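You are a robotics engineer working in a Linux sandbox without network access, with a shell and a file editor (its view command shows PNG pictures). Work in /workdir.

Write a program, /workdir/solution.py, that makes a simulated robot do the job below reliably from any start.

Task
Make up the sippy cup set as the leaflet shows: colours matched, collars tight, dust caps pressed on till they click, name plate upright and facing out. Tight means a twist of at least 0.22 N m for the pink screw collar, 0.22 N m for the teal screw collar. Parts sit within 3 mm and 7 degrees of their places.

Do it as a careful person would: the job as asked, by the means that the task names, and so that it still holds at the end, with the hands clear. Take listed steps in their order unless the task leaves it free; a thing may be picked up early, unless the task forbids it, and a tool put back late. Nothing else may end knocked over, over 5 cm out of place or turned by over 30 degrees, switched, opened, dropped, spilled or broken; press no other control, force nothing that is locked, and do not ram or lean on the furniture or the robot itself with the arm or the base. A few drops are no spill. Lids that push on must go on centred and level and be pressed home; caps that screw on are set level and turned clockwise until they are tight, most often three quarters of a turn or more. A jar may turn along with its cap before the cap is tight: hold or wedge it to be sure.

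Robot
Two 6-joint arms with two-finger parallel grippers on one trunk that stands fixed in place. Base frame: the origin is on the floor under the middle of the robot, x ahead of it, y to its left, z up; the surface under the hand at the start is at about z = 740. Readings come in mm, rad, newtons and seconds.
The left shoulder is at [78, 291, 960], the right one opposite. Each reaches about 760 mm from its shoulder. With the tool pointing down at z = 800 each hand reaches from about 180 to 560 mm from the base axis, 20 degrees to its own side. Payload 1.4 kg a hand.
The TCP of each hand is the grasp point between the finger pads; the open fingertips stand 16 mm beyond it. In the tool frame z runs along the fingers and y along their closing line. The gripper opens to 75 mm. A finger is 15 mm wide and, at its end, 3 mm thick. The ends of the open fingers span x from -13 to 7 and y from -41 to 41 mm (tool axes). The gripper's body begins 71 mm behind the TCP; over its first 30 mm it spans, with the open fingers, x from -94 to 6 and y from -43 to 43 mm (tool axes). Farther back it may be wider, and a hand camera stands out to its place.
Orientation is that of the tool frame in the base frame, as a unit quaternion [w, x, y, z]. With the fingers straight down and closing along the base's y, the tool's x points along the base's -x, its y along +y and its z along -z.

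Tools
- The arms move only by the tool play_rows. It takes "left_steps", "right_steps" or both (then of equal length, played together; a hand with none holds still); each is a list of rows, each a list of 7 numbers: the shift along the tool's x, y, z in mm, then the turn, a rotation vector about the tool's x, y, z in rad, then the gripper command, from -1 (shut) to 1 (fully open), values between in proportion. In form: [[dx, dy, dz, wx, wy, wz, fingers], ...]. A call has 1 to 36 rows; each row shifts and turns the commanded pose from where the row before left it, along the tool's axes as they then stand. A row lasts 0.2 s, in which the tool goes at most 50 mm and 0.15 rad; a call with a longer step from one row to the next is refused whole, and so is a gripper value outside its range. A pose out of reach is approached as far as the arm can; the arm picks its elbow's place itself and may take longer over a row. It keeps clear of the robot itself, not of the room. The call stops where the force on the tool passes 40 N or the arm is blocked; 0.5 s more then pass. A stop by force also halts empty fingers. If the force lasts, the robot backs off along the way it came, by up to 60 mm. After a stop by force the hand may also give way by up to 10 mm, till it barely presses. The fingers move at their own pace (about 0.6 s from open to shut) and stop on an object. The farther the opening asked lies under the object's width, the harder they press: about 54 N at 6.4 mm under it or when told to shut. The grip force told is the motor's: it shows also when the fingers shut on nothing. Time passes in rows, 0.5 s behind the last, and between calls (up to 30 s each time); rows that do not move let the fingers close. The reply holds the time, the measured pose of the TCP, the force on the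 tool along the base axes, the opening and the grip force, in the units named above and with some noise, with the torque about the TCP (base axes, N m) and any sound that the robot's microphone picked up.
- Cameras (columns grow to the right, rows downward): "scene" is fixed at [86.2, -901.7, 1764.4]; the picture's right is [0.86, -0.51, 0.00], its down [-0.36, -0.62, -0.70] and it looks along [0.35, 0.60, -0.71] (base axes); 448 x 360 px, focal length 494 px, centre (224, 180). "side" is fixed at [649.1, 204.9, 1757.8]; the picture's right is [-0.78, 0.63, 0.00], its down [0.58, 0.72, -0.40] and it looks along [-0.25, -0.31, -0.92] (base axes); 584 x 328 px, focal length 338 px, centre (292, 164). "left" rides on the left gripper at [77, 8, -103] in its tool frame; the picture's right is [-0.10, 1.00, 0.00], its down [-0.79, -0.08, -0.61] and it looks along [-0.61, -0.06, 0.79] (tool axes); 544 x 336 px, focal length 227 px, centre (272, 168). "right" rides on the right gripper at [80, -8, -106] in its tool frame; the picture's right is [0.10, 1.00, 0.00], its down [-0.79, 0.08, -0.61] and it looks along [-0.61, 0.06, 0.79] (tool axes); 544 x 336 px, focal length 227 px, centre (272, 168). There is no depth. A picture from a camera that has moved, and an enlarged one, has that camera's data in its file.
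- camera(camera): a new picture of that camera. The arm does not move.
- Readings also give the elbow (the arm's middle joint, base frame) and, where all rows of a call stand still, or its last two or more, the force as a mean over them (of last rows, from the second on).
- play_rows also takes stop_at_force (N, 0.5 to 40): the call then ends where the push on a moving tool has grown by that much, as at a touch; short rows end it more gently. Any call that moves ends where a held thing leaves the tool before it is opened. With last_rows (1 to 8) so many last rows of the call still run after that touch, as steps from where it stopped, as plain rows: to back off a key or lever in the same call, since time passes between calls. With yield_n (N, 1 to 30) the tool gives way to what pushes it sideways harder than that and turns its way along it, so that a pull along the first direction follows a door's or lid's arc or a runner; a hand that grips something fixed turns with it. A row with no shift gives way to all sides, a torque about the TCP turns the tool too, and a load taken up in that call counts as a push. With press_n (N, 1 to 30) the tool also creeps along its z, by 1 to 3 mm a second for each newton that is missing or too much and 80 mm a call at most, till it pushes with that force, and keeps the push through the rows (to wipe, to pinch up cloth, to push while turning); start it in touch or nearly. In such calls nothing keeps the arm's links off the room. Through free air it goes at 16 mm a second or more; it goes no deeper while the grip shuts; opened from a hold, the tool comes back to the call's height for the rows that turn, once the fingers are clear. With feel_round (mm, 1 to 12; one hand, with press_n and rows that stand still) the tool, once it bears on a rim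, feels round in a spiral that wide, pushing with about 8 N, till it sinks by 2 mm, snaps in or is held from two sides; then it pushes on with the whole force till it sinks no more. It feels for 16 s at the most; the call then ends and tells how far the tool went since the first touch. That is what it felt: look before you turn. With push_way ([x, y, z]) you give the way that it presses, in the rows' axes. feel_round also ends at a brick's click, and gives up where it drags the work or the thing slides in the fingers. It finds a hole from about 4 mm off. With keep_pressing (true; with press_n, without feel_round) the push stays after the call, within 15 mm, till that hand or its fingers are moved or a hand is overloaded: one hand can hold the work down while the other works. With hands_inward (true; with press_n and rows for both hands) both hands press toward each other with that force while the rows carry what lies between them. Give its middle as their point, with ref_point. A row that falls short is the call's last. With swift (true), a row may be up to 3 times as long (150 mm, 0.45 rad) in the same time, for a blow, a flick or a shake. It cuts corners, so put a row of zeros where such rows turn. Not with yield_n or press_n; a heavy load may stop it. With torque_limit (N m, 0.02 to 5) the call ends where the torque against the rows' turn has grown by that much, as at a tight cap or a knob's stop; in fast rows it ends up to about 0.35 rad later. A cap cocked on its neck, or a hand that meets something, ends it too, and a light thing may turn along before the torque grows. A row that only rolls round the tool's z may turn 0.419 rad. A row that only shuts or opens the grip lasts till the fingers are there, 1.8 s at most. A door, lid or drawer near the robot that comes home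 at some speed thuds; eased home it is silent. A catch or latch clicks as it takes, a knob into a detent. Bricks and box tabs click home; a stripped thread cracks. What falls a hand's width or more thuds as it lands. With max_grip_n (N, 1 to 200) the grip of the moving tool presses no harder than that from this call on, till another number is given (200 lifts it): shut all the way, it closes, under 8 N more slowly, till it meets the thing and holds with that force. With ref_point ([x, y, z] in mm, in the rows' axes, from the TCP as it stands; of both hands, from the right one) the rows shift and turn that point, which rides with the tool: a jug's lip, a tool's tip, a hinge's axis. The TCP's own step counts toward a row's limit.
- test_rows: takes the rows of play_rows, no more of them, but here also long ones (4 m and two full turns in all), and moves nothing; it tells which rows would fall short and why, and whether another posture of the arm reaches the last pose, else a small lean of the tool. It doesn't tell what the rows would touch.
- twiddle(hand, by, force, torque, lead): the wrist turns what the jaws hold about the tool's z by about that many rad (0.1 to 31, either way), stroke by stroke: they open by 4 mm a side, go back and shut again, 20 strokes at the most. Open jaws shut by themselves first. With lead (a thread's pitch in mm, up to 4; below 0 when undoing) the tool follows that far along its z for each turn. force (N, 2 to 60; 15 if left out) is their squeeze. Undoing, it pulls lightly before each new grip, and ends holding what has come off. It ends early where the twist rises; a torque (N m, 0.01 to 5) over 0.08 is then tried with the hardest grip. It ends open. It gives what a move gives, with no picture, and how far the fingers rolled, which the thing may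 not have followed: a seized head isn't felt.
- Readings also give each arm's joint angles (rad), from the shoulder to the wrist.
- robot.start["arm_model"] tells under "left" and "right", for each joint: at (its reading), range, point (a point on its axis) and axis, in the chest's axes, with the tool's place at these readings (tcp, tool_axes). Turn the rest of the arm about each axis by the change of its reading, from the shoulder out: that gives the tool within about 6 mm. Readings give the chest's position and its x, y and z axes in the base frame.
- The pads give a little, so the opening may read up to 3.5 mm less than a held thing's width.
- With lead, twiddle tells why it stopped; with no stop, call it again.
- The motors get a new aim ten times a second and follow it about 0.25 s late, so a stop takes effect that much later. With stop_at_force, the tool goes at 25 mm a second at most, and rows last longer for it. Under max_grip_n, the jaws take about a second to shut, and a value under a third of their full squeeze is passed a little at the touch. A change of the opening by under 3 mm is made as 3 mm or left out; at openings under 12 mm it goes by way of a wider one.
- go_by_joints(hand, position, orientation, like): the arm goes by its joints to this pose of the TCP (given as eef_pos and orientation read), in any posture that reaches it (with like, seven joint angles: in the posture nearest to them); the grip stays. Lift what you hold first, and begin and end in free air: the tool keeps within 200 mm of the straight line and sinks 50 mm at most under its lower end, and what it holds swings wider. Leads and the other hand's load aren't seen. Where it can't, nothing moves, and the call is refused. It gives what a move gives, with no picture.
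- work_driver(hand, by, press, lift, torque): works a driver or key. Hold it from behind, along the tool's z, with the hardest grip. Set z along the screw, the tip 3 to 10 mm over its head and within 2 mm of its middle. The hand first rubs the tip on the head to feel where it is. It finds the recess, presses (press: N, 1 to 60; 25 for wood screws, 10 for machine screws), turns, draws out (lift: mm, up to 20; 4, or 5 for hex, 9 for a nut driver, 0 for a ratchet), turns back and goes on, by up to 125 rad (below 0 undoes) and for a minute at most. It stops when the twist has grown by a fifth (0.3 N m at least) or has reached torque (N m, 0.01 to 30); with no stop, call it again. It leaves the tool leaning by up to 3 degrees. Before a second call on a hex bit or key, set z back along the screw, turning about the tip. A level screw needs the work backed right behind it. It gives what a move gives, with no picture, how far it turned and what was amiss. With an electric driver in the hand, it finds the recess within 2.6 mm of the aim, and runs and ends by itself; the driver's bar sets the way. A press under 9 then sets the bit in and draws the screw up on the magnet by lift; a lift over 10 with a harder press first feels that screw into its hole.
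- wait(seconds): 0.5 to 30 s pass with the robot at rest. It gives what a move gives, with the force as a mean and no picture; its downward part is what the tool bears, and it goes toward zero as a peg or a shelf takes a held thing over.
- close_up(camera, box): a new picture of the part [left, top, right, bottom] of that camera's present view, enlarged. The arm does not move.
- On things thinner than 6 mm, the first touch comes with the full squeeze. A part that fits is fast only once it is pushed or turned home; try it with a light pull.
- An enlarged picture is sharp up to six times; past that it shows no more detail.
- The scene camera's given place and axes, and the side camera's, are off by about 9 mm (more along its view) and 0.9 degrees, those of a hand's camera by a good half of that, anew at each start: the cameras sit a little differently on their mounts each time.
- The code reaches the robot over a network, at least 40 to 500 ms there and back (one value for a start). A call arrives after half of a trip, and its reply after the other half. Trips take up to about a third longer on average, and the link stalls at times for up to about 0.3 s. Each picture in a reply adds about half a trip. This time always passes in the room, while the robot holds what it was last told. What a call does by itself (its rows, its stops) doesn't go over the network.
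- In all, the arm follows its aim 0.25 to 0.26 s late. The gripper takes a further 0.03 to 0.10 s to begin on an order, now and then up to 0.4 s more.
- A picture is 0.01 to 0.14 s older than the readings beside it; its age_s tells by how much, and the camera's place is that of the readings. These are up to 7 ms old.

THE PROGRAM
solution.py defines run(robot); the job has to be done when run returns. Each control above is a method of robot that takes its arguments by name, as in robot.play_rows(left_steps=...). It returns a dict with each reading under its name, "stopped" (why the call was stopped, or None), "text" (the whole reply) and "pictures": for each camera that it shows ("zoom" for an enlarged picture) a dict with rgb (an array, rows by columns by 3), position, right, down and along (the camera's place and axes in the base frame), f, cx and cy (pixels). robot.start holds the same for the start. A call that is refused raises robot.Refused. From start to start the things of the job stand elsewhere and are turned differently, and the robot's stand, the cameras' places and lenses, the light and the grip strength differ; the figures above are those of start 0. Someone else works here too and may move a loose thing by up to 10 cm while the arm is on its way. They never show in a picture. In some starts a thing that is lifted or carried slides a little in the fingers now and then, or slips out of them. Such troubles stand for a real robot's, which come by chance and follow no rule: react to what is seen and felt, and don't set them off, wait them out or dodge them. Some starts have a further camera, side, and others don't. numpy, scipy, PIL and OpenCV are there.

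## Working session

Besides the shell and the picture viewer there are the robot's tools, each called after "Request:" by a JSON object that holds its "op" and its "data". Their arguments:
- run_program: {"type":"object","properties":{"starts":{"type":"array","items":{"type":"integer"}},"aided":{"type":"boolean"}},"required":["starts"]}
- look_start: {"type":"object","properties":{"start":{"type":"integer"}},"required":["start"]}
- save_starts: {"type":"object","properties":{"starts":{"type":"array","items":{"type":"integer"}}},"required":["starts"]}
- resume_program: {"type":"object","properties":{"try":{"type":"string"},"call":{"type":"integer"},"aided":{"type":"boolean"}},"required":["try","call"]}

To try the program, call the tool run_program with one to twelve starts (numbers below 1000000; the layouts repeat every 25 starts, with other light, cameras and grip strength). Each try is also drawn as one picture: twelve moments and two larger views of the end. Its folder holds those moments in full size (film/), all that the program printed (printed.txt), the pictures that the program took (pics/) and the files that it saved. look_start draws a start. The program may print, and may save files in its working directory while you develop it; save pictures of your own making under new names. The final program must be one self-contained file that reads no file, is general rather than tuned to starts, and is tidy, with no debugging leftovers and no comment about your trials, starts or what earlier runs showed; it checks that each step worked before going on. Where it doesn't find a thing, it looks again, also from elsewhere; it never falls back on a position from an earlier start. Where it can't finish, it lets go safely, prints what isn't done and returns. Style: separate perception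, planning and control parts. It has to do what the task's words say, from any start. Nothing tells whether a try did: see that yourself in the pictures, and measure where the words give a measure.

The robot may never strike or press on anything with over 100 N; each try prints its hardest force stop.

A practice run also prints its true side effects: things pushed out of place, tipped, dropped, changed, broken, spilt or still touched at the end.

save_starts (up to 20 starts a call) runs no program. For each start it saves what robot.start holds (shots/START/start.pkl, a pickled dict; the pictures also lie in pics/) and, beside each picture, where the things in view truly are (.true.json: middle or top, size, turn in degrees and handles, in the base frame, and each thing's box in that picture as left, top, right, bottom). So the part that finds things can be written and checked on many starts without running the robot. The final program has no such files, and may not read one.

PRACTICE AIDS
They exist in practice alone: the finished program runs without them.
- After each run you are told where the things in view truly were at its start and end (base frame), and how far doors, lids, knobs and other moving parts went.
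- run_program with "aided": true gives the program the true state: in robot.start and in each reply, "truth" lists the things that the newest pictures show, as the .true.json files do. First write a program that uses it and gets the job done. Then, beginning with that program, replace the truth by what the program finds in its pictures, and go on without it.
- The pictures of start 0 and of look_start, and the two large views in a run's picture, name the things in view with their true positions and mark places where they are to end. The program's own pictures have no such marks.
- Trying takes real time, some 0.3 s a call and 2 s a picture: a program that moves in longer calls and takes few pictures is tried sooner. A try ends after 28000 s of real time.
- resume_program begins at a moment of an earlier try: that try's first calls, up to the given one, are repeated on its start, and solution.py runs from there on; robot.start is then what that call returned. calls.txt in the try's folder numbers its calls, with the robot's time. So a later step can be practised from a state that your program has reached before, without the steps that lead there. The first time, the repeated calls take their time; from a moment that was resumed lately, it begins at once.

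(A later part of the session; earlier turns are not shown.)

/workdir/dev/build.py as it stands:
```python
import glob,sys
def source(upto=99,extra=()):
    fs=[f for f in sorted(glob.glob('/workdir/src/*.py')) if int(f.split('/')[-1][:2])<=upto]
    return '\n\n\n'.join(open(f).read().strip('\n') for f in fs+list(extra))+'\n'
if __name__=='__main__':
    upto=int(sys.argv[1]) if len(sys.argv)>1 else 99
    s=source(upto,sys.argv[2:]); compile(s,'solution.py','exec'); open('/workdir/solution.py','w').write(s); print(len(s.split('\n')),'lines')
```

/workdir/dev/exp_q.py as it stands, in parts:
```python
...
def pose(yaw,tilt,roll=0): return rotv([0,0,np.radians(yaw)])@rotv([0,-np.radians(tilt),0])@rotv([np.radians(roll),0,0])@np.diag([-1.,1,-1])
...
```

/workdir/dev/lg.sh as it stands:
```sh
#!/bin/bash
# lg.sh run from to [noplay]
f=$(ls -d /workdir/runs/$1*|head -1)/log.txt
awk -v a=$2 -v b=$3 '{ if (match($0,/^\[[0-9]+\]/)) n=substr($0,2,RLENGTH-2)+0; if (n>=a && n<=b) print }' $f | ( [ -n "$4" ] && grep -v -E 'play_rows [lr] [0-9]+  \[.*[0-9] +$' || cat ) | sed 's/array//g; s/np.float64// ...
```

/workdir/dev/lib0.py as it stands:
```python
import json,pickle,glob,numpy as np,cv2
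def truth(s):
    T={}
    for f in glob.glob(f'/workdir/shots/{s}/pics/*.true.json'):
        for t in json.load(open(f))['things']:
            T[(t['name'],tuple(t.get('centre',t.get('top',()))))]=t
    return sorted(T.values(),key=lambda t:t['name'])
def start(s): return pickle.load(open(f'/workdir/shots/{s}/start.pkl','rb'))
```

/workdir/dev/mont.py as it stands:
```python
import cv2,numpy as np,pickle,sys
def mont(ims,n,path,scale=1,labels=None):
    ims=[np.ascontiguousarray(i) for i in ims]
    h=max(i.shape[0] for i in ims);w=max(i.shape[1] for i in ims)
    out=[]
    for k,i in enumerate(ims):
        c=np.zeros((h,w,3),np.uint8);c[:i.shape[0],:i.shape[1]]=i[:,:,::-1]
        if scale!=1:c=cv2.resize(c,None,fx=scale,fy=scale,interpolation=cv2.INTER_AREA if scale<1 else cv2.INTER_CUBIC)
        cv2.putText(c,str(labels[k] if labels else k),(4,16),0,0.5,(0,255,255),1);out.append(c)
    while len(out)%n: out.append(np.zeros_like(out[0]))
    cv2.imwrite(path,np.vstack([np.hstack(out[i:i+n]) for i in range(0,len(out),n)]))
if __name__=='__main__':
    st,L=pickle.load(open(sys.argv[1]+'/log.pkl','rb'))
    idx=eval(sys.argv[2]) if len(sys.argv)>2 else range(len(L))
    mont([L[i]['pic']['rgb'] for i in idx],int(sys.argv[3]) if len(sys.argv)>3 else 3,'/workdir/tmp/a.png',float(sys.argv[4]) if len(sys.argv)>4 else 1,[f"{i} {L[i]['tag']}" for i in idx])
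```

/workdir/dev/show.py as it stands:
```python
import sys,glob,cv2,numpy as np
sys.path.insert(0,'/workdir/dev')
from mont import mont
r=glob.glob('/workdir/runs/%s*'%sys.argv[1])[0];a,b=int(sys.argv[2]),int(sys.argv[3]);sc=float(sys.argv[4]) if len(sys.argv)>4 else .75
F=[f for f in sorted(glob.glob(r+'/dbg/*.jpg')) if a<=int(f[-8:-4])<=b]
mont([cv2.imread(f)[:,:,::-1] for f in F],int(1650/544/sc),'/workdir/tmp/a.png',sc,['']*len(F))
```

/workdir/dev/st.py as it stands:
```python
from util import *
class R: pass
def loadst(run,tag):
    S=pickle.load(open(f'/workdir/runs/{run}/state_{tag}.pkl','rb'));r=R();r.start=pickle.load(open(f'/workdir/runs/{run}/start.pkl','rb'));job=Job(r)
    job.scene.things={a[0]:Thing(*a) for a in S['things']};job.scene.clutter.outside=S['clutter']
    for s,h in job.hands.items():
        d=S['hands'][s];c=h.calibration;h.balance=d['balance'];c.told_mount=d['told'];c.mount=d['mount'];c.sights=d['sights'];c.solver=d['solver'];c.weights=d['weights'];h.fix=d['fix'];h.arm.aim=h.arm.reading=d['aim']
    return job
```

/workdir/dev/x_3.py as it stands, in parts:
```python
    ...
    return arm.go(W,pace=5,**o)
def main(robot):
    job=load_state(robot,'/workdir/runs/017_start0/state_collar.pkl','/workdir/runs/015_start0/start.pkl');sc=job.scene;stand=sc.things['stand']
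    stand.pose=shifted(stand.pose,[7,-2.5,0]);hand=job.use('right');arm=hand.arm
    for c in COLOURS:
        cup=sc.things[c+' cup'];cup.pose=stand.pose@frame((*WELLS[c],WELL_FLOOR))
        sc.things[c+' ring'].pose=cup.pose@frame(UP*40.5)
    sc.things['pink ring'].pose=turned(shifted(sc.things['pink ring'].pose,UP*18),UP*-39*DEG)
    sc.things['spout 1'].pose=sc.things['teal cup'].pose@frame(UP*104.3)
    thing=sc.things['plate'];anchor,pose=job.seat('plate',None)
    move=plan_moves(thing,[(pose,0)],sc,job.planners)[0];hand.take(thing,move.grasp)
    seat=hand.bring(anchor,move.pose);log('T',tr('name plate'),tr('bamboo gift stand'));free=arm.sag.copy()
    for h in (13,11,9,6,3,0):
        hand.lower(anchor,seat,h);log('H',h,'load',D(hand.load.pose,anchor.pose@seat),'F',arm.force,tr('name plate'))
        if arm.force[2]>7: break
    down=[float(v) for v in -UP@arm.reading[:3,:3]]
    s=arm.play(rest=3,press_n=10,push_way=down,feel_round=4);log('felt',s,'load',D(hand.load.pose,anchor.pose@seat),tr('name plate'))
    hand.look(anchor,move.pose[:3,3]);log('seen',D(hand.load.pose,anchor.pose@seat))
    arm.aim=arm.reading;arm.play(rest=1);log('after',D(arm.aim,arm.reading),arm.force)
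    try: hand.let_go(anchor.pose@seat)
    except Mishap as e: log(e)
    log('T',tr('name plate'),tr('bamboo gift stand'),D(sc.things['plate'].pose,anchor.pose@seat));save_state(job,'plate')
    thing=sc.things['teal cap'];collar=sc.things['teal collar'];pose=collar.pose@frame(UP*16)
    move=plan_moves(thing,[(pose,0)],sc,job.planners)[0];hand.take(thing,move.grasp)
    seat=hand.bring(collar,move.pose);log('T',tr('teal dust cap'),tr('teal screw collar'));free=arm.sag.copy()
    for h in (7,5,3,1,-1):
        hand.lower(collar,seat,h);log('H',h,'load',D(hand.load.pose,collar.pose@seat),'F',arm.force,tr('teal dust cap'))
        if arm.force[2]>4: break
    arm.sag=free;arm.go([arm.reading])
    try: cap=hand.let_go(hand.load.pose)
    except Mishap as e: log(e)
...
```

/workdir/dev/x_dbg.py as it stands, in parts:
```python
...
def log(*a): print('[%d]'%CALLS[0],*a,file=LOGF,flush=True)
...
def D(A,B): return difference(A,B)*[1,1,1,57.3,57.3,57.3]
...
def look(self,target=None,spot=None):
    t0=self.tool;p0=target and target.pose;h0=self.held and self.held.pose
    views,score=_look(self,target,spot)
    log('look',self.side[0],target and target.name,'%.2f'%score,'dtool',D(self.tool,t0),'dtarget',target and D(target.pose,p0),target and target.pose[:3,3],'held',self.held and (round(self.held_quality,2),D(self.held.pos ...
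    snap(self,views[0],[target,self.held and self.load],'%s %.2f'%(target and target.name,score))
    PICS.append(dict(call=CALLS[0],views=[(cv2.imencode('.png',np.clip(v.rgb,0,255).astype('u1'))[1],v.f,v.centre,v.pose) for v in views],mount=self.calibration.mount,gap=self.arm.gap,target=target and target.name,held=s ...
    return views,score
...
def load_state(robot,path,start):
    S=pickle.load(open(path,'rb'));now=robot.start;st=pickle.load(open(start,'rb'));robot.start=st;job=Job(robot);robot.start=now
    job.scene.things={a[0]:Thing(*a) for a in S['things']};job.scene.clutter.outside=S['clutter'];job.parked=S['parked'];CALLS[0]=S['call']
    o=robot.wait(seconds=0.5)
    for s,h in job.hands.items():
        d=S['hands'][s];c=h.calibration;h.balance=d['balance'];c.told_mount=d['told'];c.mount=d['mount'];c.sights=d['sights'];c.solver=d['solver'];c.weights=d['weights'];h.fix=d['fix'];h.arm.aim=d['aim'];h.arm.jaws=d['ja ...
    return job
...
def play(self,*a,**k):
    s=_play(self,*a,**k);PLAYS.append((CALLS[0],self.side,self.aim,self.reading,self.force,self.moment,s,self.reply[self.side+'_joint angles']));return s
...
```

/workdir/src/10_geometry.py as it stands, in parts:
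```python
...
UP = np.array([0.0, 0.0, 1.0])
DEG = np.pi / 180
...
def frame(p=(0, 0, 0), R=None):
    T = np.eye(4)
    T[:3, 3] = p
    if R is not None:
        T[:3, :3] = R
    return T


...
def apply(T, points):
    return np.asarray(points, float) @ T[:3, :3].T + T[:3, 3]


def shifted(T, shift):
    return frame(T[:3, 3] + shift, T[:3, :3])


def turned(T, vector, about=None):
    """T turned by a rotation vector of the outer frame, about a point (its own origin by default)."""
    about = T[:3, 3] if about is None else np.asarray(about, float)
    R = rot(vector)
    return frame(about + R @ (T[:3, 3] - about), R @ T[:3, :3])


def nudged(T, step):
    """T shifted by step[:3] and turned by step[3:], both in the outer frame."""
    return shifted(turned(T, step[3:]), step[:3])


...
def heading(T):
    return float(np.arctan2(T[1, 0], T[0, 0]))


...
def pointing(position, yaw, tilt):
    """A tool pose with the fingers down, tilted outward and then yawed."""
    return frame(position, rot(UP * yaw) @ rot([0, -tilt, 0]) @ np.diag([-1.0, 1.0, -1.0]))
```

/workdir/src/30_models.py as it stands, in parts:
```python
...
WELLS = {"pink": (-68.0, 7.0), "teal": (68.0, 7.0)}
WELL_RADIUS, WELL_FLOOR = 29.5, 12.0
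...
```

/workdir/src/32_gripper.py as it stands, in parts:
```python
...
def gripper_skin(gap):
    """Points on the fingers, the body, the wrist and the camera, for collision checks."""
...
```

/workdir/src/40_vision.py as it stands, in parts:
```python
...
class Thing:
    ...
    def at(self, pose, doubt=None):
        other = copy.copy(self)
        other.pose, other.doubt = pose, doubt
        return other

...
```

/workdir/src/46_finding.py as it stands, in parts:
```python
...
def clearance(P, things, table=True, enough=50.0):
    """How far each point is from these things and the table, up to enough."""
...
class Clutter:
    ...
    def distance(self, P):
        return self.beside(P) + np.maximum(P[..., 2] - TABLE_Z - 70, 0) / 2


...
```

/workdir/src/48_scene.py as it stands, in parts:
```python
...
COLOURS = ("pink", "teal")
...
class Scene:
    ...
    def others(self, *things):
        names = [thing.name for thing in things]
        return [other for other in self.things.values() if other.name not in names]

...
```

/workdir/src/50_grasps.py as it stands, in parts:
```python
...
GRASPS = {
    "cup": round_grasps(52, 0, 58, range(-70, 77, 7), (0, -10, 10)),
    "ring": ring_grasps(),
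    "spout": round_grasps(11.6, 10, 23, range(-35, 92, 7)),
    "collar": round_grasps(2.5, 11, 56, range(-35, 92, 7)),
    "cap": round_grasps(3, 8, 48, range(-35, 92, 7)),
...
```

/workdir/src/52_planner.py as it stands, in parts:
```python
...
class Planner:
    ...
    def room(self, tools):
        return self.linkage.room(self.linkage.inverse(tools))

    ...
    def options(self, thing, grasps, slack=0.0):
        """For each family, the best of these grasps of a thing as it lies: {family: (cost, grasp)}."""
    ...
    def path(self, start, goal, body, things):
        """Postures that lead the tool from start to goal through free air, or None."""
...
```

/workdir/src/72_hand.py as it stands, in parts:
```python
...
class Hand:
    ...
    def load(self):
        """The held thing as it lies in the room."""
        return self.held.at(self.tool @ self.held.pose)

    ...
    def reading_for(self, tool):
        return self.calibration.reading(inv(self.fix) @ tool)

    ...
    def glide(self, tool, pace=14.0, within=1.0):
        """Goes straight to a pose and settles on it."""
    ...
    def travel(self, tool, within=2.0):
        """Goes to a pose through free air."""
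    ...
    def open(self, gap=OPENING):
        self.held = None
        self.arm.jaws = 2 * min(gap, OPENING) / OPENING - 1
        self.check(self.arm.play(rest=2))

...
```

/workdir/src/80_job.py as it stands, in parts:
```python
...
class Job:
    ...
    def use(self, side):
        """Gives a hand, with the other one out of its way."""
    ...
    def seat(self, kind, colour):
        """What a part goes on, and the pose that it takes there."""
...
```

```bash
cd /workdir && export OMP_NUM_THREADS=1 OPENBLAS_NUM_THREADS=1; cat dev/util.py dev/S.py; cp runs/015_start0/start.pkl runs/017_start0/; cat > tmp/t.py <<'E'
import sys;sys.path.insert(0,'/workdir/dev')
from st import *
job=loadst('017_start0','collar');sc=job.scene;stand=sc.things['stand']
stand.pose=shifted(stand.pose,[7,-2.5,0])
for c in COLOURS:
    cup=sc.things[c+' cup'];cup.pose=stand.pose@frame((*WELLS[c],WELL_FLOOR))
    sc.things[c+' ring'].pose=cup.pose@frame(UP*40.5)
sc.things['pink ring'].pose=turned(shifted(sc.things['pink ring'].pose,UP*18),UP*-39*DEG)
th=sc.things['plate'];a,pose=job.seat('plate',None);P=job.planners['right']
print(th.pose[:3,3],heading(th.pose),pose[:3,3],heading(pose))
A=P.options(th,GRASPS['plate']);B=P.options(th.at(pose),GRASPS['plate'])
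print({k:round(v[0],1) for k,v in A.items()});print({k:round(v[0],1) for k,v in B.items()})
sc.things['pink ring'].pose=sc.things['pink cup'].pose@frame(UP*40.5)
B=P.options(th.at(pose),GRASPS['plate']);print({k:round(v[0],1) for k,v in B.items()})
for g in GRASPS['plate']:
    if g.family[0] in (0,16,-16) and g.family[2]%10==0:
        T=pose@g.tool;Pk=apply(T,gripper_skin(g.opening));print(g.family,P.room(T[None]).round(2),{t.name:round(t.distance(Pk).min(),1) for t in sc.others(th) if t.distance(Pk).min()<8})
E
python3 tmp/t.py
```

```text
exec(open('/workdir/dev/S.py').read())
from mont import mont
from lib0 import start,truth
def draw(view,P,col=(255,0,0),scale=1,im=None,r=10):
    if im is None: im=cv2.resize(np.clip(view.rgb,0,255).astype('u1'),None,fx=scale,fy=scale,interpolation=cv2.INTER_CUBIC)
    for u in (view.project(P)[0]+.5)*scale-.5:
        if abs(u).max()<5000: cv2.circle(im,(int(u[0]*16),int(u[1]*16)),r,col,-1,cv2.LINE_AA,4)
    return im
def overlay(view,things,others=(),scale=1,px=5):
    im=draw(view,np.zeros((0,3)),scale=scale)
    for t in things:
        draw(view,t.outline(view,others,px)[0],(255,255,0),scale,im)
        if t.shape.lines is not None: draw(view,t.outline(view,others,lines=True)[0],(0,255,0),scale,im)
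    return im
def quat(q): return Rotation.from_quat([q[1],q[2],q[3],q[0]]).as_matrix()
# loads all src modules into this namespace (for offline work)
import glob as _g
for _f in sorted(_g.glob('/workdir/src/*.py')): exec(compile(open(_f).read(),_f,'exec'))
import pickle,time,sys,json,os
np.set_printoptions(precision=2,suppress=True,linewidth=200)
[ 364.74 -380.14  749.03] -1.5711761642245663 [ 452.55 -312.64  763.14] -1.5713149704503273
{(0, 0, 0): np.float64(1.5), (0, 0, -5): np.float64(1.5), (8, 0, 0): np.float64(1.5), (-8, 0, 0): np.float64(1.5), (8, 0, -5): np.float64(1.5), (-8, 0, -5): np.float64(1.6), (0, 0, 5): np.float64(1.6), (8, 0, 5): np.float64(1.6), (16, 0, 0): np.float64(1.6), (-8, 0, 5): np.float64(1.6), (0, 0, -10): np.float64(1.6), (-8, 180, 5): np.float64(1.7), (16, 0, -5): np.float64(1.7), (-16, 0, 0): np.float64(1.7), (8, 0, -10): np.float64(1.7), (-16, 0, -5): np.float64(1.7), (-8, 0, -10): np.float64(1.7), (0, 180, 5): np.float64(1.7), (-16, 180, 5): np.float64(1.7), (0, 180, 0): np.float64(1.7), (16, 0, 5): np.float64(1.7), (-8, 180, 0): np.float64(1.7), (0, 0, 10): np.float64(1.8), (-16, 0, 5): np.float64(1.8), (-8, 180, 10): np.float64(1.8), (8, 0, 10): np.float64(1.8), (-16, 180, 10): np.float64(1.8), (16, 0, -10): np.float64(1.8), (-8, 0, 10): np.float64(1.8), (8, 180, 0): np.float64(1.8), (-16, 0, -10): np.float64(1.8), (24, 0, 0): np.float64(1.8), (8, 180, 5): np.float64(1.8), (-16, 180, 0): np.float64(1.8), (24, 0, -5): np.float64(1.9), (0, 180, 10): np.float64(1.9), (-24, 180, 5): np.float64(1.9), (-24, 0, 0): np.float64(1.9), (-24, 180, 10): np.float64(1.9), (16, 0, 10): np.float64(1.9), (-24, 0, -5): np.float64(1.9), (0, 0, 15): np.float64(1.9), (24, 0, 5): np.float64(1.9), (-16, 0, 10): np.float64(1.9), (8, 0, 15): np.float64(2.0), (-8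, 0, 15): np.float64(2.0), (-24, 0, 5): np.float64(2.0), (0, 180, -5): np.float64(2.0), (24, 0, -10): np.float64(2.0), (16, 180, 0): np.float64(2.0), (-8, 180, -5): np.float64(2.0), (-16, 180, 15): np.float64(2.0), (-24, 0, -10): np.float64(2.0), (-24, 180, 0): np.float64(2.0), (8, 180, -5): np.float64(2.0), (16, 0, 15): np.float64(2.1), (-24, 180, 15): np.float64(2.1), (-8, 180, 15): np.float64(2.1), (8, 180, 10): np.float64(2.1), (24, 0, 10): np.float64(2.1), (16, 180, 5): np.float64(2.1), (-32, 180, 10): np.float64(2.1), (32, 0, 0): np.float64(2.1), (0, 0, 20): np.float64(2.1), (-16, 0, 15): np.float64(2.1), (-16, 180, -5): np.float64(2.1), (32, 0, -5): np.float64(2.1), (8, 0, 20): np.float64(2.1), (-32, 180, 5): np.float64(2.1), (-24, 0, 10): np.float64(2.1), (-8, 0, 20): np.float64(2.2), (-32, 0, 0): np.float64(2.2), (-32, 0, -5): np.float64(2.2), (16, 180, -5): np.float64(2.2), (32, 0, 5): np.float64(2.2), (-32, 180, 15): np.float64(2.2), (0, 180, 15): np.float64(2.2), (16, 0, 20): np.float64(2.2), (24, 0, 15): np.float64(2.2), (32, 0, -10): np.float64(2.3), (-32, 0, 5): np.float64(2.3), (24, 180, 0): np.float64(2.3), (-16, 0, 20): np.float64(2.3), (-32, 180, 0): np.float64(2.3), (0, 0, 25): np.float64(2.3), (-24, 180, -5): np.float64(2.3), (-32, 0, -10): np.float64(2.3), (-24, 0, 15): np.float64(2.3), (8, 0, 25): np.float64(2.3), (32, 0, 10): np.float64(2.3), (-8, 0, 25): np.float64(2.4), (16, 180, 10): np.float64(2.4), (0, 180, -10): np.float64(2.4), (-8, 180, -10): np.float64(2.4), (8, 180, -10): np.float64(2.4), (24, 180, 5): np.float64(2.4), (-24, 180, 20): np.float64(2.4), (24, 0, 20): np.float64(2.4), (16, 0, 25): np.float64(2.4), (-16, 180, 20): np.float64(2.4), (24, 180, -5): np.float64(2.4), (-32, 0, 10): np.float64(2.4), (8, 180, 15): np.float64(2.5), (-16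, 0, 25): np.float64(2.5), (-16, 180, -10): np.float64(2.5), (-24, 0, 20): np.float64(2.5), (-32, 180, 20): np.float64(2.5), (32, 0, 15): np.float64(2.5), (-8, 180, 20): np.float64(2.5), (16, 180, -10): np.float64(2.6), (0, 0, 30): np.float64(2.6), (-32, 180, -5): np.float64(2.6), (8, 0, 30): np.float64(2.6), (-8, 0, 30): np.float64(2.6), (24, 0, 25): np.float64(2.6), (-32, 0, 15): np.float64(2.6), (32, 180, 0): np.float64(2.7), (16, 0, 30): np.float64(2.7), (-24, 180, -10): np.float64(2.7), (32, 0, 20): np.float64(2.7), (-24, 0, 25): np.float64(2.7), (0, 180, 20): np.float64(2.7), (24, 180, 10): np.float64(2.8), (-16, 0, 30): np.float64(2.8), (24, 180, -10): np.float64(2.8), (32, 180, -5): np.float64(2.8), (-32, 0, 20): np.float64(2.8), (16, 180, 15): np.float64(2.8), (32, 180, 5): np.float64(2.9), (24, 0, 30): np.float64(2.9), (32, 0, 25): np.float64(2.9), (0, 0, 35): np.float64(2.9), (8, 0, 35): np.float64(3.0), (-32, 180, -10): np.float64(3.0), (-24, 0, 30): np.float64(3.0), (-8, 0, 35): np.float64(3.0), (-24, 180, 25): np.float64(3.0), (-32, 0, 25): np.float64(3.0), (-32, 180, 25): np.float64(3.0), (8, 180, 20): np.float64(3.0), (-16, 180, 25): np.float64(3.1), (16, 0, 35): np.float64(3.1), (32, 180, -10): np.float64(3.1), (32, 0, 30): np.float64(3.1), (-16, 0, 35): np.float64(3.1), (-8, 180, 25): np.float64(3.2), (32, 180, 10): np.float64(3.2), (24, 0, 35): np.float64(3.2), (24, 180, 15): np.float64(3.2), (-32, 0, 30): np.float64(3.3), (-24, 0, 35): np.float64(3.4), (16, 180, 20): np.float64(3.4), (8, 0, 40): np.float64(3.4), (0, 0, 40): np.float64(3.4), (32, 0, 35): np.float64(3.5), (16, 0, 40): np.float64(3.5), (-8, 0, 40): np.float64(3.6), (24, 0, 40): np.float64(3.7), (-32, 0, 35): np.float64(3.8), (32, 180, 15): np.float64(3.8), (-32, 180, 30): np.float64(3.8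), (-16, 0, 40): np.float64(3.8), (32, 0, 40): np.float64(4.0), (-24, 0, 40): np.float64(4.2), (0, 0, 45): np.float64(4.3), (-8, 0, 45): np.float64(4.5), (8, 0, 45): np.float64(4.5), (-32, 0, 40): np.float64(4.6), (-16, 0, 45): np.float64(4.9), (16, 0, 45): np.float64(5.2), (-24, 0, 45): np.float64(5.3), (-32, 0, 45): np.float64(5.9), (24, 0, 45): np.float64(5.9), (-8, 0, 50): np.float64(5.9), (32, 0, 45): np.float64(6.2), (-16, 0, 50): np.float64(6.4), (0, 0, 50): np.float64(6.7), (-24, 0, 50): np.float64(7.0)}
{}
{(8, 180, 10): np.float64(1.9), (0, 180, 20): np.float64(2.3), (8, 180, 15): np.float64(2.4), (0, 180, 10): np.float64(2.6), (0, 180, 15): np.float64(2.8), (-8, 180, 25): np.float64(2.8), (16, 180, 10): np.float64(3.1), (8, 0, 25): np.float64(3.1), (-8, 180, 10): np.float64(3.4), (0, 0, 25): np.float64(3.5), (-8, 180, 15): np.float64(3.8), (24, 180, 5): np.float64(3.9), (-8, 0, 20): np.float64(3.9), (16, 180, 5): np.float64(3.9), (-16, 0, 15): np.float64(3.9), (0, 0, 20): np.float64(3.9), (8, 0, 30): np.float64(4.1), (16, 0, 25): np.float64(4.2), (8, 180, 5): np.float64(4.4), (24, 180, 0): np.float64(4.4), (32, 180, 0): np.float64(4.7), (8, 0, 20): np.float64(5.0), (-24, 0, 10): np.float64(5.4), (16, 0, 35): np.float64(5.8)}
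(-16, 0, -10) [0.67] {'teal cup': np.float64(-1.5), 'teal ring': np.float64(-1.5), 'teal collar': np.float64(-2.0), 'spout 1': np.float64(-4.8)}
(-16, 0, 0) [0.59] {'teal cup': np.float64(1.5), 'teal ring': np.float64(1.6), 'teal collar': np.float64(-1.2), 'spout 1': np.float64(-2.0)}
(-16, 0, 10) [0.51] {'teal collar': np.float64(3.4), 'spout 1': np.float64(-3.5)}
(-16, 0, 20) [0.43] {'pink cup': np.float64(1.0), 'pink ring': np.float64(1.8)}
(-16, 0, 30) [0.33] {'pink cup': np.float64(-2.0), 'pink ring': np.float64(2.1)}
(-16, 0, 40) [0.22] {'pink cup': np.float64(-3.2), 'pink ring': np.float64(0.5)}
(-16, 0, 50) [0.07] {'pink cup': np.float64(-10.2), 'pink ring': np.float64(0.2)}
(-16, 180, -10) [0.69] {'pink cup': np.float64(-1.8), 'pink ring': np.float64(-0.8)}
(-16, 180, 0) [0.61] {'pink cup': np.float64(-1.2), 'pink ring': np.float64(0.5)}
(-16, 180, 10) [0.53] {'pink cup': np.float64(3.5), 'pink ring': np.float64(1.2), 'teal collar': np.float64(7.6), 'spout 1': np.float64(5.5)}
(-16, 180, 20) [0.45] {'teal cup': np.float64(3.6), 'teal collar': np.float64(-1.0), 'spout 1': np.float64(-1.2)}
(-16, 180, 30) [0.35] {'teal ring': np.float64(1.6), 'teal collar': np.float64(6.3)}
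(-16, 180, 40) [0.24] {'teal cup': np.float64(2.4), 'teal ring': np.float64(1.2), 'teal collar': np.float64(3.8), 'spout 1': np.float64(-7.0)}
(-16, 180, 50) [0.1] {'teal cup': np.float64(-1.7), 'teal ring': np.float64(1.0), 'teal collar': np.float64(1.2), 'spout 1': np.float64(-7.8)}
(0, 0, -10) [0.69] {'teal cup': np.float64(-2.0), 'teal ring': np.float64(-1.2), 'teal collar': np.float64(-1.0), 'spout 1': np.float64(-7.7)}
(0, 0, 0) [0.63] {'teal cup': np.float64(-0.5), 'teal ring': np.float64(0.5), 'teal collar': np.float64(-3.8), 'spout 1': np.float64(-4.5)}
(0, 0, 10) [0.55] {'teal cup': np.float64(6.2), 'teal collar': np.float64(-0.2), 'spout 1': np.float64(-2.4)}
(0, 0, 20) [0.47] {'spout 1': np.float64(4.9)}
(0, 0, 30) [0.38] {'pink cup': np.float64(2.0), 'pink ring': np.float64(2.2)}
(0, 0, 40) [0.27] {'pink cup': np.float64(-1.0), 'pink ring': np.float64(1.2)}
(0, 0, 50) [0.13] {'pink cup': np.float64(-3.8), 'pink ring': np.float64(0.5)}
(0, 180, -10) [0.65] {'pink cup': np.float64(-2.0), 'pink ring': np.float64(-1.2)}
(0, 180, 0) [0.57] {'pink cup': np.float64(-0.5), 'pink ring': np.float64(0.5)}
(0, 180, 10) [0.49] {'pink cup': np.float64(6.2)}
(0, 180, 20) [0.4] {'teal collar': np.float64(7.2), 'spout 1': np.float64(7.4)}
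(0, 180, 30) [0.31] {'teal cup': np.float64(2.0), 'teal ring': np.float64(2.2), 'teal collar': np.float64(-2.8), 'spout 1': np.float64(-1.6)}
(0, 180, 40) [0.19] {'teal cup': np.float64(-1.0), 'teal ring': np.float64(1.2), 'teal collar': np.float64(-1.2), 'spout 1': np.float64(-5.8)}
(0, 180, 50) [0.05] {'teal cup': np.float64(-3.8), 'teal ring': np.float64(0.5), 'teal collar': np.float64(-2.5), 'spout 1': np.float64(-8.5)}
(16, 0, -10) [0.67] {'teal cup': np.float64(-1.8), 'teal ring': np.float64(-0.8), 'teal collar': np.float64(-2.0), 'spout 1': np.float64(-6.9)}
(16, 0, 0) [0.67] {'teal cup': np.float64(-1.2), 'teal ring': np.float64(0.5), 'teal collar': np.float64(-0.8), 'spout 1': np.float64(-8.0)}
(16, 0, 10) [0.59] {'teal cup': np.float64(3.5), 'teal ring': np.float64(1.2), 'teal collar': np.float64(-2.2), 'spout 1': np.float64(-2.4)}
(16, 0, 20) [0.51] {'pink cup': np.float64(3.6), 'teal collar': np.float64(2.9), 'spout 1': np.float64(2.0)}
(16, 0, 30) [0.42] {'pink ring': np.float64(1.6)}
(16, 0, 40) [0.32] {'pink cup': np.float64(2.4), 'pink ring': np.float64(1.2)}
(16, 0, 50) [0.18] {'pink cup': np.float64(-1.7), 'pink ring': np.float64(1.0)}
(16, 180, -10) [0.61] {'pink cup': np.float64(-1.5), 'pink ring': np.float64(-1.5)}
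(16, 180, 0) [0.53] {'pink cup': np.float64(1.5), 'pink ring': np.float64(1.6)}
(16, 180, 10) [0.45] {'teal collar': np.float64(5.8)}
(16, 180, 20) [0.36] {'teal cup': np.float64(1.0), 'teal ring': np.float64(1.8), 'teal collar': np.float64(-0.2), 'spout 1': np.float64(-0.5)}
(16, 180, 30) [0.26] {'teal cup': np.float64(-2.0), 'teal ring': np.float64(2.1), 'teal collar': np.float64(-1.5), 'spout 1': np.float64(-8.0)}
(16, 180, 40) [0.15] {'teal cup': np.float64(-3.2), 'teal ring': np.float64(0.5), 'teal collar': np.float64(-0.5), 'spout 1': np.float64(-8.8)}
(16, 180, 50) [-0.] {'teal cup': np.float64(-10.2), 'teal ring': np.float64(0.2), 'teal collar': np.float64(-1.8), 'spout 1': np.float64(-7.4)}
```

```bash
cd /workdir && python3 - <<'E'
s=open('dev/x_3.py').read()
a=s.index("    thing=sc.things['plate']");b=s.index("    thing=sc.things['teal cap']")
plate=s[a:b]
open('dev/x_3.py','w').write(s[:a]+s[b:])
open('dev/x_4.py','w').write("""def main(robot):
    job=load_state(robot,'/workdir/runs/015_start0/state_survey.pkl','/workdir/runs/015_start0/start.pkl');sc=job.scene;hand=job.use('right');arm=hand.arm
    GRASPS['plate']=[g for g in GRASPS['plate'] if g.family==(0,180,15)]
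"""+plate)
E
python3 dev/build.py 99 dev/x_dbg.py dev/x_3.py
```

```text
1959 lines
```

Request:
{"op": "resume_program", "data": {"try": "017_start0", "call": 663, "aided": true}}

```text
start 0: the program ran to its end; ended at 1056 s after 84 calls; force stops 0; side effects: none; picture: runs/019_start0/film.png
truly, at the start (base frame, mm): bamboo gift stand middle [486.0, -315.0, 762.0], turned -90.0 degrees; pink sippy cup middle [460.0, -123.0, 804.0], turned -122.0 degrees; pink handle ring middle [311.0, 226.0, 770.0], turned 11.0 degrees; drinking spout middle [428.0, 285.0, 758.0], turned 126.0 degrees; teal sippy cup middle [493.0, -25.0, 804.0], turned -90.0 degrees; teal handle ring middle [373.0, 39.0, 779.0], turned -90.0 degrees; drinking spout middle [562.0, 231.0, 762.0], turned -21.0 degrees; name plate middle [365.0, -385.0, 772.0], turned -90.0 degrees; pink screw collar middle [373.0, -80.0, 759.0], turned 90.0 degrees; pink dust cap middle [558.0, 89.0, 763.0], turned 143.0 degrees; teal screw collar middle [351.0, -151.0, 759.0], turned 4.0 degrees; teal dust cap middle [377.0, -276.0, 766.0], turned 78.0 degrees; wooden block middle [373.0, 187.0, 776.0], turned -90.0 degrees; wooden block middle [373.0, 39.0, 776.0], turned -90.0 degrees; black kit board middle [435.0, -115.0, 751.0], turned -90.0 degrees
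truly, at the end (base frame, mm): bamboo gift stand middle [496.0, -318.0, 762.0], turned -89.0 degrees; pink sippy cup middle [503.0, -249.0, 816.0], turned -151.0 degrees; pink handle ring middle [503.0, -244.0, 847.0], turned -129.0 degrees; drinking spout middle [505.0, -385.0, 883.0], turned -113.0 degrees; teal sippy cup middle [506.0, -385.0, 816.0], turned 57.0 degrees; teal handle ring middle [505.0, -386.0, 829.0], turned 85.0 degrees; drinking spout middle [564.0, 231.0, 762.0], turned -21.0 degrees; name plate middle [368.0, -386.0, 772.0], turned -90.0 degrees; pink screw collar middle [375.0, -81.0, 759.0], turned 90.0 degrees; pink dust cap middle [561.0, 89.0, 763.0], turned 143.0 degrees; teal screw collar middle [506.0, -385.0, 871.0], turned -5.0 degrees; teal dust cap middle [506.0, -385.0, 894.0], turned 69.0 degrees; black kit board middle [437.0, -116.0, 751.0], turned -90.0 degrees; yellow t-shirt middle [621.0, -681.0, 778.0], its own corners (two of the hem, then the upper outer ends) [[525.0, -713.0, 747.0], [617.0, -716.0, 745.0], [690.0, -753.0, 748.0], [587.0, -586.0, 745.0]], the middle of its top edge [716.0, -641.0, 755.0], 23% lying open; t-shirt basket middle [623.0, -670.0, 775.0], turned -90.0 degrees; wooden block middle [374.0, 186.0, 776.0], turned -90.0 degrees
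```

```bash
cd /workdir && W=200 dev/lg.sh 019_start0 663 800 | grep -E '\] (H|T|P|look|!|>) |crack|click|thud|Error' | sed 's/ None//g; s/\.0\b//g; s/dtool.*dtarget//'; python3 dev/show.py 019_start0 663 800 0.5;  python3 dev/build.py 99 dev/x_dbg.py dev/x_4.py
```

```text
[664] > take 'right' 'teal cap' 3 28 0 [376.6 -271.2 749.1] 0
[665] > travel 'right' [361.1 -293.6 813.7]
[669] look r teal cap 0.52  [0.3 -0.1 -0.3 -0.3 0.2 -3.2] [376.9 -271.3 748.8] held
[677] look r teal cap 0.50  [0.1 0.3 -0.2 0 0 2.1] [376.9 -271 748.6] held
[686] look r 0.00  held 0.57 [-0.3 0.6 1.7 -0.7 -2.4 -1.3]
[686] > travel 'right' [499.7 -384.6 932.2]
[688] > line_up 32 1.5
[690] look r teal collar 0.55  [-0.5 0.2 -1.9 -0 0 0 ] [502 -380.9 861 ] held 0.59 [-0.2 -0  0.4 0.1 0  -0.1]
[690] > lower 9 'miss' [0.8 1.1 -23.4 0  0.2 0.1]
[696] > line_up 9 0.8
[698] look r teal collar 0.62  [-0.1 0.1 -0.1 -0 0 0 ] [501.8 -380.8 860.9] held 0.55 [1.6 -0.1 -1.8 -0.3 2  0.2]
[707] look r teal collar 0.64  [-0.1 -0.2 -0.2 -0 0 -0 ] [501.7 -380.9 860.7] held 0.58 [0.2 -0.1 -0.3 0.1 0.2 -0.1]
[714] look r teal collar 0.56  [0.1 -0 -0.1 -0 0 0 ] [501.8 -380.9 860.6] held 0.59 [0.1 0  -0.1 0  0.1 -0 ]
[714] T [504 -386 903] 67 0 [504 -385 871] -5 0
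[714] > lower 7 'miss' [0.1 0.4 -1.7 0  -0.1 0.1]
[715] H 7 load [-0.3 -0.2 8 -0 0.1 -0.1] F [0.9 0.3 1.8] [504 -386 902] 67 0
[715] > lower 5 'miss' [0.3 0.2 -3  0  -0.1 0.1]
[716] H 5 load [-0.3 -0 5.1 -0 0 -0.1] F [-0.9 -0.4 2.2] [504 -386 899] 67 0
[716] > lower 3 'miss' [0.3 0  -2.1 0  -0  0.1]
[717] H 3 load [1.5 0.7 4.1 0.6 -0.6 0.1] F [4 -0.8 4.7] [505 -385 899] 67 1
[718] > let_go 'miss' [0. 0. 0. 0. 0. 0.]
[722] look r teal cap 0.60  [-0.4 -0.3 -0.3 -1.1 0.6 1.2] [502 -381.2 878.4] held
[722] T [504 -385 895] 67 0 [0.1 -0.2 1.8 -0.2 0.2 1.1]
[726] look r teal cap 0.60  [0.1 0.3 -0.1 -0.2 -0 1.8] [502.1 -380.9 878.3] held
[732] P 4 [-6.8 2.7 3.9] [-0.1 -0.5 -5 -0 -0.3 0.2] [506 -386 895] 67 0 [505 -385 816] 57 0
[733] P 4 [2.5 -1 9.8] [0.7 -0 -4.8 -0.1 -0.2 -0.1] [506 -385 895] 68 0 [505 -385 816] 57 0
[734] P 8 [0.1 -1.4 8 ] [0.6 -0.4 -4.9 -0.1 -0.2 -0 ] [506 -385 895] 68 0 [505 -385 816] 57 0
[735] P 8 [-5.5 2.6 4.7] [0.6 0.3 -5 -0.1 -0.2 -0 ] [506 -386 895] 68 0 [505 -385 816] 57 0
[736] P 12 [-7 1.5 8.9] [0.1 -0.8 -4.1 0.1 0.5 -0 ] [506 -385 895] 68 0 [505 -385 816] 57 0
[737] P 16 [-1.5 -0.9 15 ] [-0.4 -0.7 -3.6 0 0.7 -0 ] [506 -385 895] 68 0 [505 -385 816] 57 0
[738] P 20 [-7.9 1 13.8] [-0.8 -0.5 -3.3 -0.3 0.2 0.1] [507 -385 895] 68 1 [505 -385 816] 57 1
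[739] P 24 [-2.1 -0.7 18.5] [-0.5 -0.3 -2.8 -0.3 0.3 0.1] [507 -385 895] 68 1 [505 -385 816] 57 0
[740] P 28 [-7 0.1 20.4] [-0.4 -0.5 -1.6 -0.1 0.1 -0.1] [507 -385 895] 68 1 [506 -385 816] 57 1
[741] P 32 [-5.8 -1.2 24.5] [-0.2 -0.3 0.3 -0.4 0.2 0 ] [506 -385 894] 69 0 [506 -385 816] 57 0
[742] P 34 [-6 -1.6 26.2] [0 -0.7 3.5 -0.6 0.2 0.1] [507 -385 894] 69 1 [506 -385 816] 57 1
[743] P 34 [-9.3 -0.6 27.6] [-0.3 -0.8 5.1 -0.5 -0 0.1] [507 -385 894] 69 1 [506 -385 816] 57 1
[747] look r teal cap 0.60  [0.8 -0.3 -1 0.1 0.2 -1.5] [502.9 -381.2 877.4] held
[747] T [506 -385 894] 69 0 [1.1 -0.3 0.8 -0.4 0.4 1.4]
[747] T 138.28435587882996 cpu 6.536165369
1945 lines
```

```bash
cd /workdir && sed -n '/^\[740\]/,/^\[744\]/p' runs/019_start0/log.txt | grep play_rows | cut -c1-400; python3 - <<'E'
import pickle
print(pickle.load(open('/workdir/runs/015_start0/start.pkl','rb')).keys())
E
grep -n -i -E 'click|sound|heard' runs/01[5679]*/log.txt runs/019_start0/calls.txt | head
```

```text
[740]     play_rows r 2  [ 497.3 -394.2  927.7] F [-7.   0.1 20.4] M [0.02, 0.12, 0.01] gap 0.4 0.5  
[741]     play_rows r 2  [ 497.  -394.4  925.8] F [-5.8 -1.2 24.5] M [-0.04, 0.2, -0.02] gap 0.4 0.2  heard: snap
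[742]     play_rows r 2  [ 496.7 -394.1  922.7] F [-6.  -1.6 26.2] M [0.05, 0.19, 0.05] gap 0.4 0.1  
[743]     play_rows r 2  [ 497.1 -394.   921. ] F [-9.3 -0.6 27.6] M [0.07, 0.13, 0.03] gap 0.4 0.6  
[744]     play_rows r 10  [ 498.5 -395.2  944.2] F [-3.1  0.7 -4. ] M [-0.03, 0.0, -0.02] gap 0.4 0.2  
dict_keys(['stopped', 'text', 'clock', 'left_eef_pos', 'left_orientation', 'left_contact_force', 'left_moment', 'left_finger_gap', 'left_grip_force', 'left_joint angles', 'left_elbow', 'right_eef_pos', 'right_orientation', 'right_contact_force', 'right_moment', 'right_finger_gap', 'right_grip_force', 'right_joint angles', 'right_elbow', 'chest position', 'chest axes', 'pictures', 'arm_model'])
runs/019_start0/log.txt:94:[741]     play_rows r 2  [ 497.  -394.4  925.8] F [-5.8 -1.2 24.5] M [-0.04, 0.2, -0.02] gap 0.4 0.2  heard: snap
```

View /workdir/tmp/a.png

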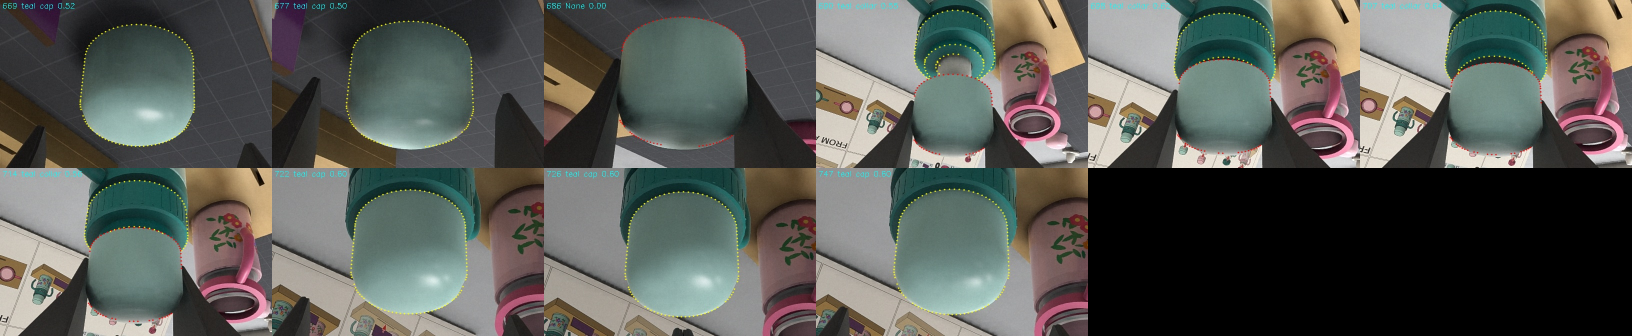

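```bash
cd /workdir
cat >> dev/x_4.py <<'E'
    spot=np.array([420.,-200,749]);log('free',clearance(spot[None]+UP*10,[t for t in sc.others() if t.kind!='board'],False))
    for tilt,gap in ((5,0),(5,40),(28,0),(28,40),(50,0)):
        hand.open(75);T=pointing(spot,-20*DEG,tilt*DEG);low=(gripper_skin(0)@T[2,:3]).min();over=lambda h:shifted(T,UP*(h-low))
        hand.travel(over(60));hand.look(sc.things['stand']);hand.open(gap);arm.play(rest=3);hand.glide(over(12),within=2);hand.look(sc.things['stand']);free=arm.sag.copy();out=[]
        for h in np.arange(10,-8,-2):
            arm.play([nudged(hand.reading_for(over(h)),free)],pace=2);out.append((round(-D(over(0),hand.tool)[2],1),arm.force[2]))
            if arm.force[2]>12: break
        log('TOUCH',tilt,gap,arm.gap,out);hand.glide(over(60),within=4)
E
python3 dev/build.py 99 dev/x_dbg.py dev/x_4.py
```

```text
1953 lines
```

Request:
{"op": "resume_program", "data": {"try": "015_start0", "call": 26, "aided": true}}

```text
start 0: the program ran to its end; ended at 150 s after 94 calls; force stops 0; side effects: none; picture: runs/020_start0/film.png
truly, at the start (base frame, mm): bamboo gift stand middle [486.0, -315.0, 762.0], turned -90.0 degrees; pink sippy cup middle [460.0, -123.0, 804.0], turned -122.0 degrees; pink handle ring middle [311.0, 226.0, 770.0], turned 11.0 degrees; drinking spout middle [428.0, 285.0, 758.0], turned 126.0 degrees; teal sippy cup middle [493.0, -25.0, 804.0], turned -90.0 degrees; teal handle ring middle [373.0, 39.0, 779.0], turned -90.0 degrees; drinking spout middle [562.0, 231.0, 762.0], turned -21.0 degrees; name plate middle [365.0, -385.0, 772.0], turned -90.0 degrees; pink screw collar middle [373.0, -80.0, 759.0], turned 90.0 degrees; pink dust cap middle [558.0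, 89.0, 763.0], turned 143.0 degrees; teal screw collar middle [351.0, -151.0, 759.0], turned 4.0 degrees; teal dust cap middle [377.0, -276.0, 766.0], turned 78.0 degrees; wooden block middle [373.0, 187.0, 776.0], turned -90.0 degrees; wooden block middle [373.0, 39.0, 776.0], turned -90.0 degrees; black kit board middle [435.0, -115.0, 751.0], turned -90.0 degrees
truly, at the end (base frame, mm): bamboo gift stand middle [486.0, -313.0, 762.0], turned -90.0 degrees; pink sippy cup middle [460.0, -123.0, 804.0], turned -122.0 degrees; pink handle ring middle [308.0, 215.0, 761.0], turned 23.0 degrees; drinking spout middle [428.0, 285.0, 758.0], turned 126.0 degrees; teal sippy cup middle [493.0, -25.0, 804.0], turned -90.0 degrees; teal handle ring middle [373.0, 39.0, 779.0], turned -90.0 degrees; drinking spout middle [562.0, 231.0, 762.0], turned -21.0 degrees; name plate middle [445.0, -312.0, 784.0], turned -90.0 degrees; pink screw collar middle [373.0, -80.0, 759.0], turned 90.0 degrees; pink dust cap middle [560.0, 89.0, 763.0], turned 143.0 degrees; teal screw collar middle [351.0, -151.0, 759.0], turned 4.0 degrees; teal dust cap middle [377.0, -276.0, 766.0], turned 78.0 degrees; black kit board middle [435.0, -115.0, 751.0], turned -90.0 degrees; wooden block middle [373.0, 39.0, 776.0], turned -90.0 degrees; wooden block middle [373.0, 187.0, 776.0], turned -90.0 degrees; sippy cup leaflet middle [806.0, -222.0, 873.0], turned -81.0 degrees
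']);free=arm.sag.copy();out=[]
    ~~~~~~~~~~~^^^^^^^^^^
  File "solution.py", line 1890, in g
    try: return f(self,*a,**k)
                ~^^^^^^^^^^^^^
  File "solution.py", line 1657, in travel
    self.check(self.arm.go([self.reading_for(T) for T in self.arm.linkage.forward(postures[1:])], pace=40.0))
               ~~~~~~~~~~~^^^^^^^^^^^^^^^^^^^^^^^^^^^^^^^^^^^^^^^^^^^^^^^^^^^^^^^^^^^^^^^^^^^^^^^^^^^^^^^^^^
  File "solution.py", line 1507, in go
    far = length(difference(readings[-1], self.reading)[:3]) > 8
                            ~~~~~~~~^^^^
IndexError: list index out of range
```

```bash
cd /workdir && W=300 dev/lg.sh 020_start0 26 800 | grep -E '\] (H|T|P|TOUCH|free|felt|seen|after|!) |look.*held 0|heard|feel|Error' | sed 's/ None//g; s/\.0\b//g; s/dtool.*dtarget//'; python3 dev/show.py 020_start0 26 95 0.5
```

```text
[44] look r 0.00  held 0.51 [0.1 0.1 -0  0.3 0.1 -0.2]
[48] look r stand 0.67  [0.3 -0.5 0.1 0.1 0.2 0 ] [486 -310.7 749.3] held 0.56 [-1  0.1 0.2 0  -0.4 0.3]
[51] look r stand 0.67  [-0 -0.1 0 0 0.2 -0 ] [485.9 -310.8 749.4] held 0.52 [-0.2 0  0.3 0  0  0 ]
[54] look r stand 0.68  [-0.1 -0.1 0 0 0.1 0 ] [485.8 -310.9 749.4] held 0.55 [1.8 -0.3 0.5 0.4 0.8 -0.5]
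[57] look r stand 0.67  [-0 -0 0 0 0.1 -0 ] [485.8 -310.9 749.4] held 0.59 [-0.2 -0.1 2.1 -5.5 -20.2 1.7]
[65] look r stand 0.65  [-0 0.3 0.1 0 0.2 -0 ] [485.8 -310.7 749.5] held 0.47 [0.1 0.2 -0.1 0.2 1.4 0.3]
[70] look r stand 0.62  [0 0.1 0.1 -0 0.1 -0 ] [485.8 -310.6 749.6] held 0.62 [-5.4 -0.8 -2.1 0.6 -10.1 0.8]
[79] look r stand 0.63  [-0.4 0.2 0 -0 0 0 ] [485.4 -310.4 749.7] held 0.51 [0.2 1  1.4 -0.6 3.5 0.1]
[86] look r stand 0.62  [0.2 -0.1 0.1 0 0.1 0.1] [485.6 -310.4 749.7] held 0.3 [-0.1 -0  0  -0.1 0.3 -0.1]
[86] T [443 -309 801] -90 24 [485 -315 762] -90 0
[87] H 13 load [0.3 -0.3 13.2 -0 -0.2 0.1] F [3.9 2.2 -1.5] [443 -308 801] -90 23
[88] H 11 load [0.4 -0.1 12.2 0.2 0.1 0 ] F [0.8 0.5 1 ] [444 -308 800] -90 23
[89] H 9 load [0.1 0.9 11.6 0.2 0.1 0.1] F [-4 -1.2 3.3] [444 -308 800] -90 23
[91] H 6 load [0.2 -0.4 9.5 -0.4 -0.1 0.2] F [-1.8 -0.6 8.6] [444 -309 798] -90 22
[92] r 3 {'press_n': 10 'push_way': [-0.15633663267246467 0.09853981725197411 0.9827760485993654] 'feel_round': 4} [442.5 -298.4 813.8] F [2.1 0.5 9.4] M [0.19 0.06 -0.05] gap 2.4 26.8 the right tool went since the first touch: [0 -1.6 -3.5]
[92] felt load [0.1 -2.5 6.6 -3.8 -0 -0.4] [443 -309 795] -90 17
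[94] look r stand 0.57  [-0.9 4.5 -0.1 0 0.2 0 ] [484.8 -305.9 749.6] held 0.22 [-0.1 0.1 0  0.3 0.1 -0.2]
[94] seen [0.5 -7.5 8.7 -4.4 -0.6 -0.4]
[95] after [0 -0.1 0 0 0 0 ] [2 -0.4 10.2]
[100] T [443 -312 784] -90 5 [485 -313 762] -90 0 [-0.4 -0.1 1 -0.8 -0.1 0 ]
[100] free [12.3]
[117] TOUCH 5 0 0 [14 21.4]
IndexError: list index out of range
[120] T 168.7032608985901 cpu 5.304085308
```

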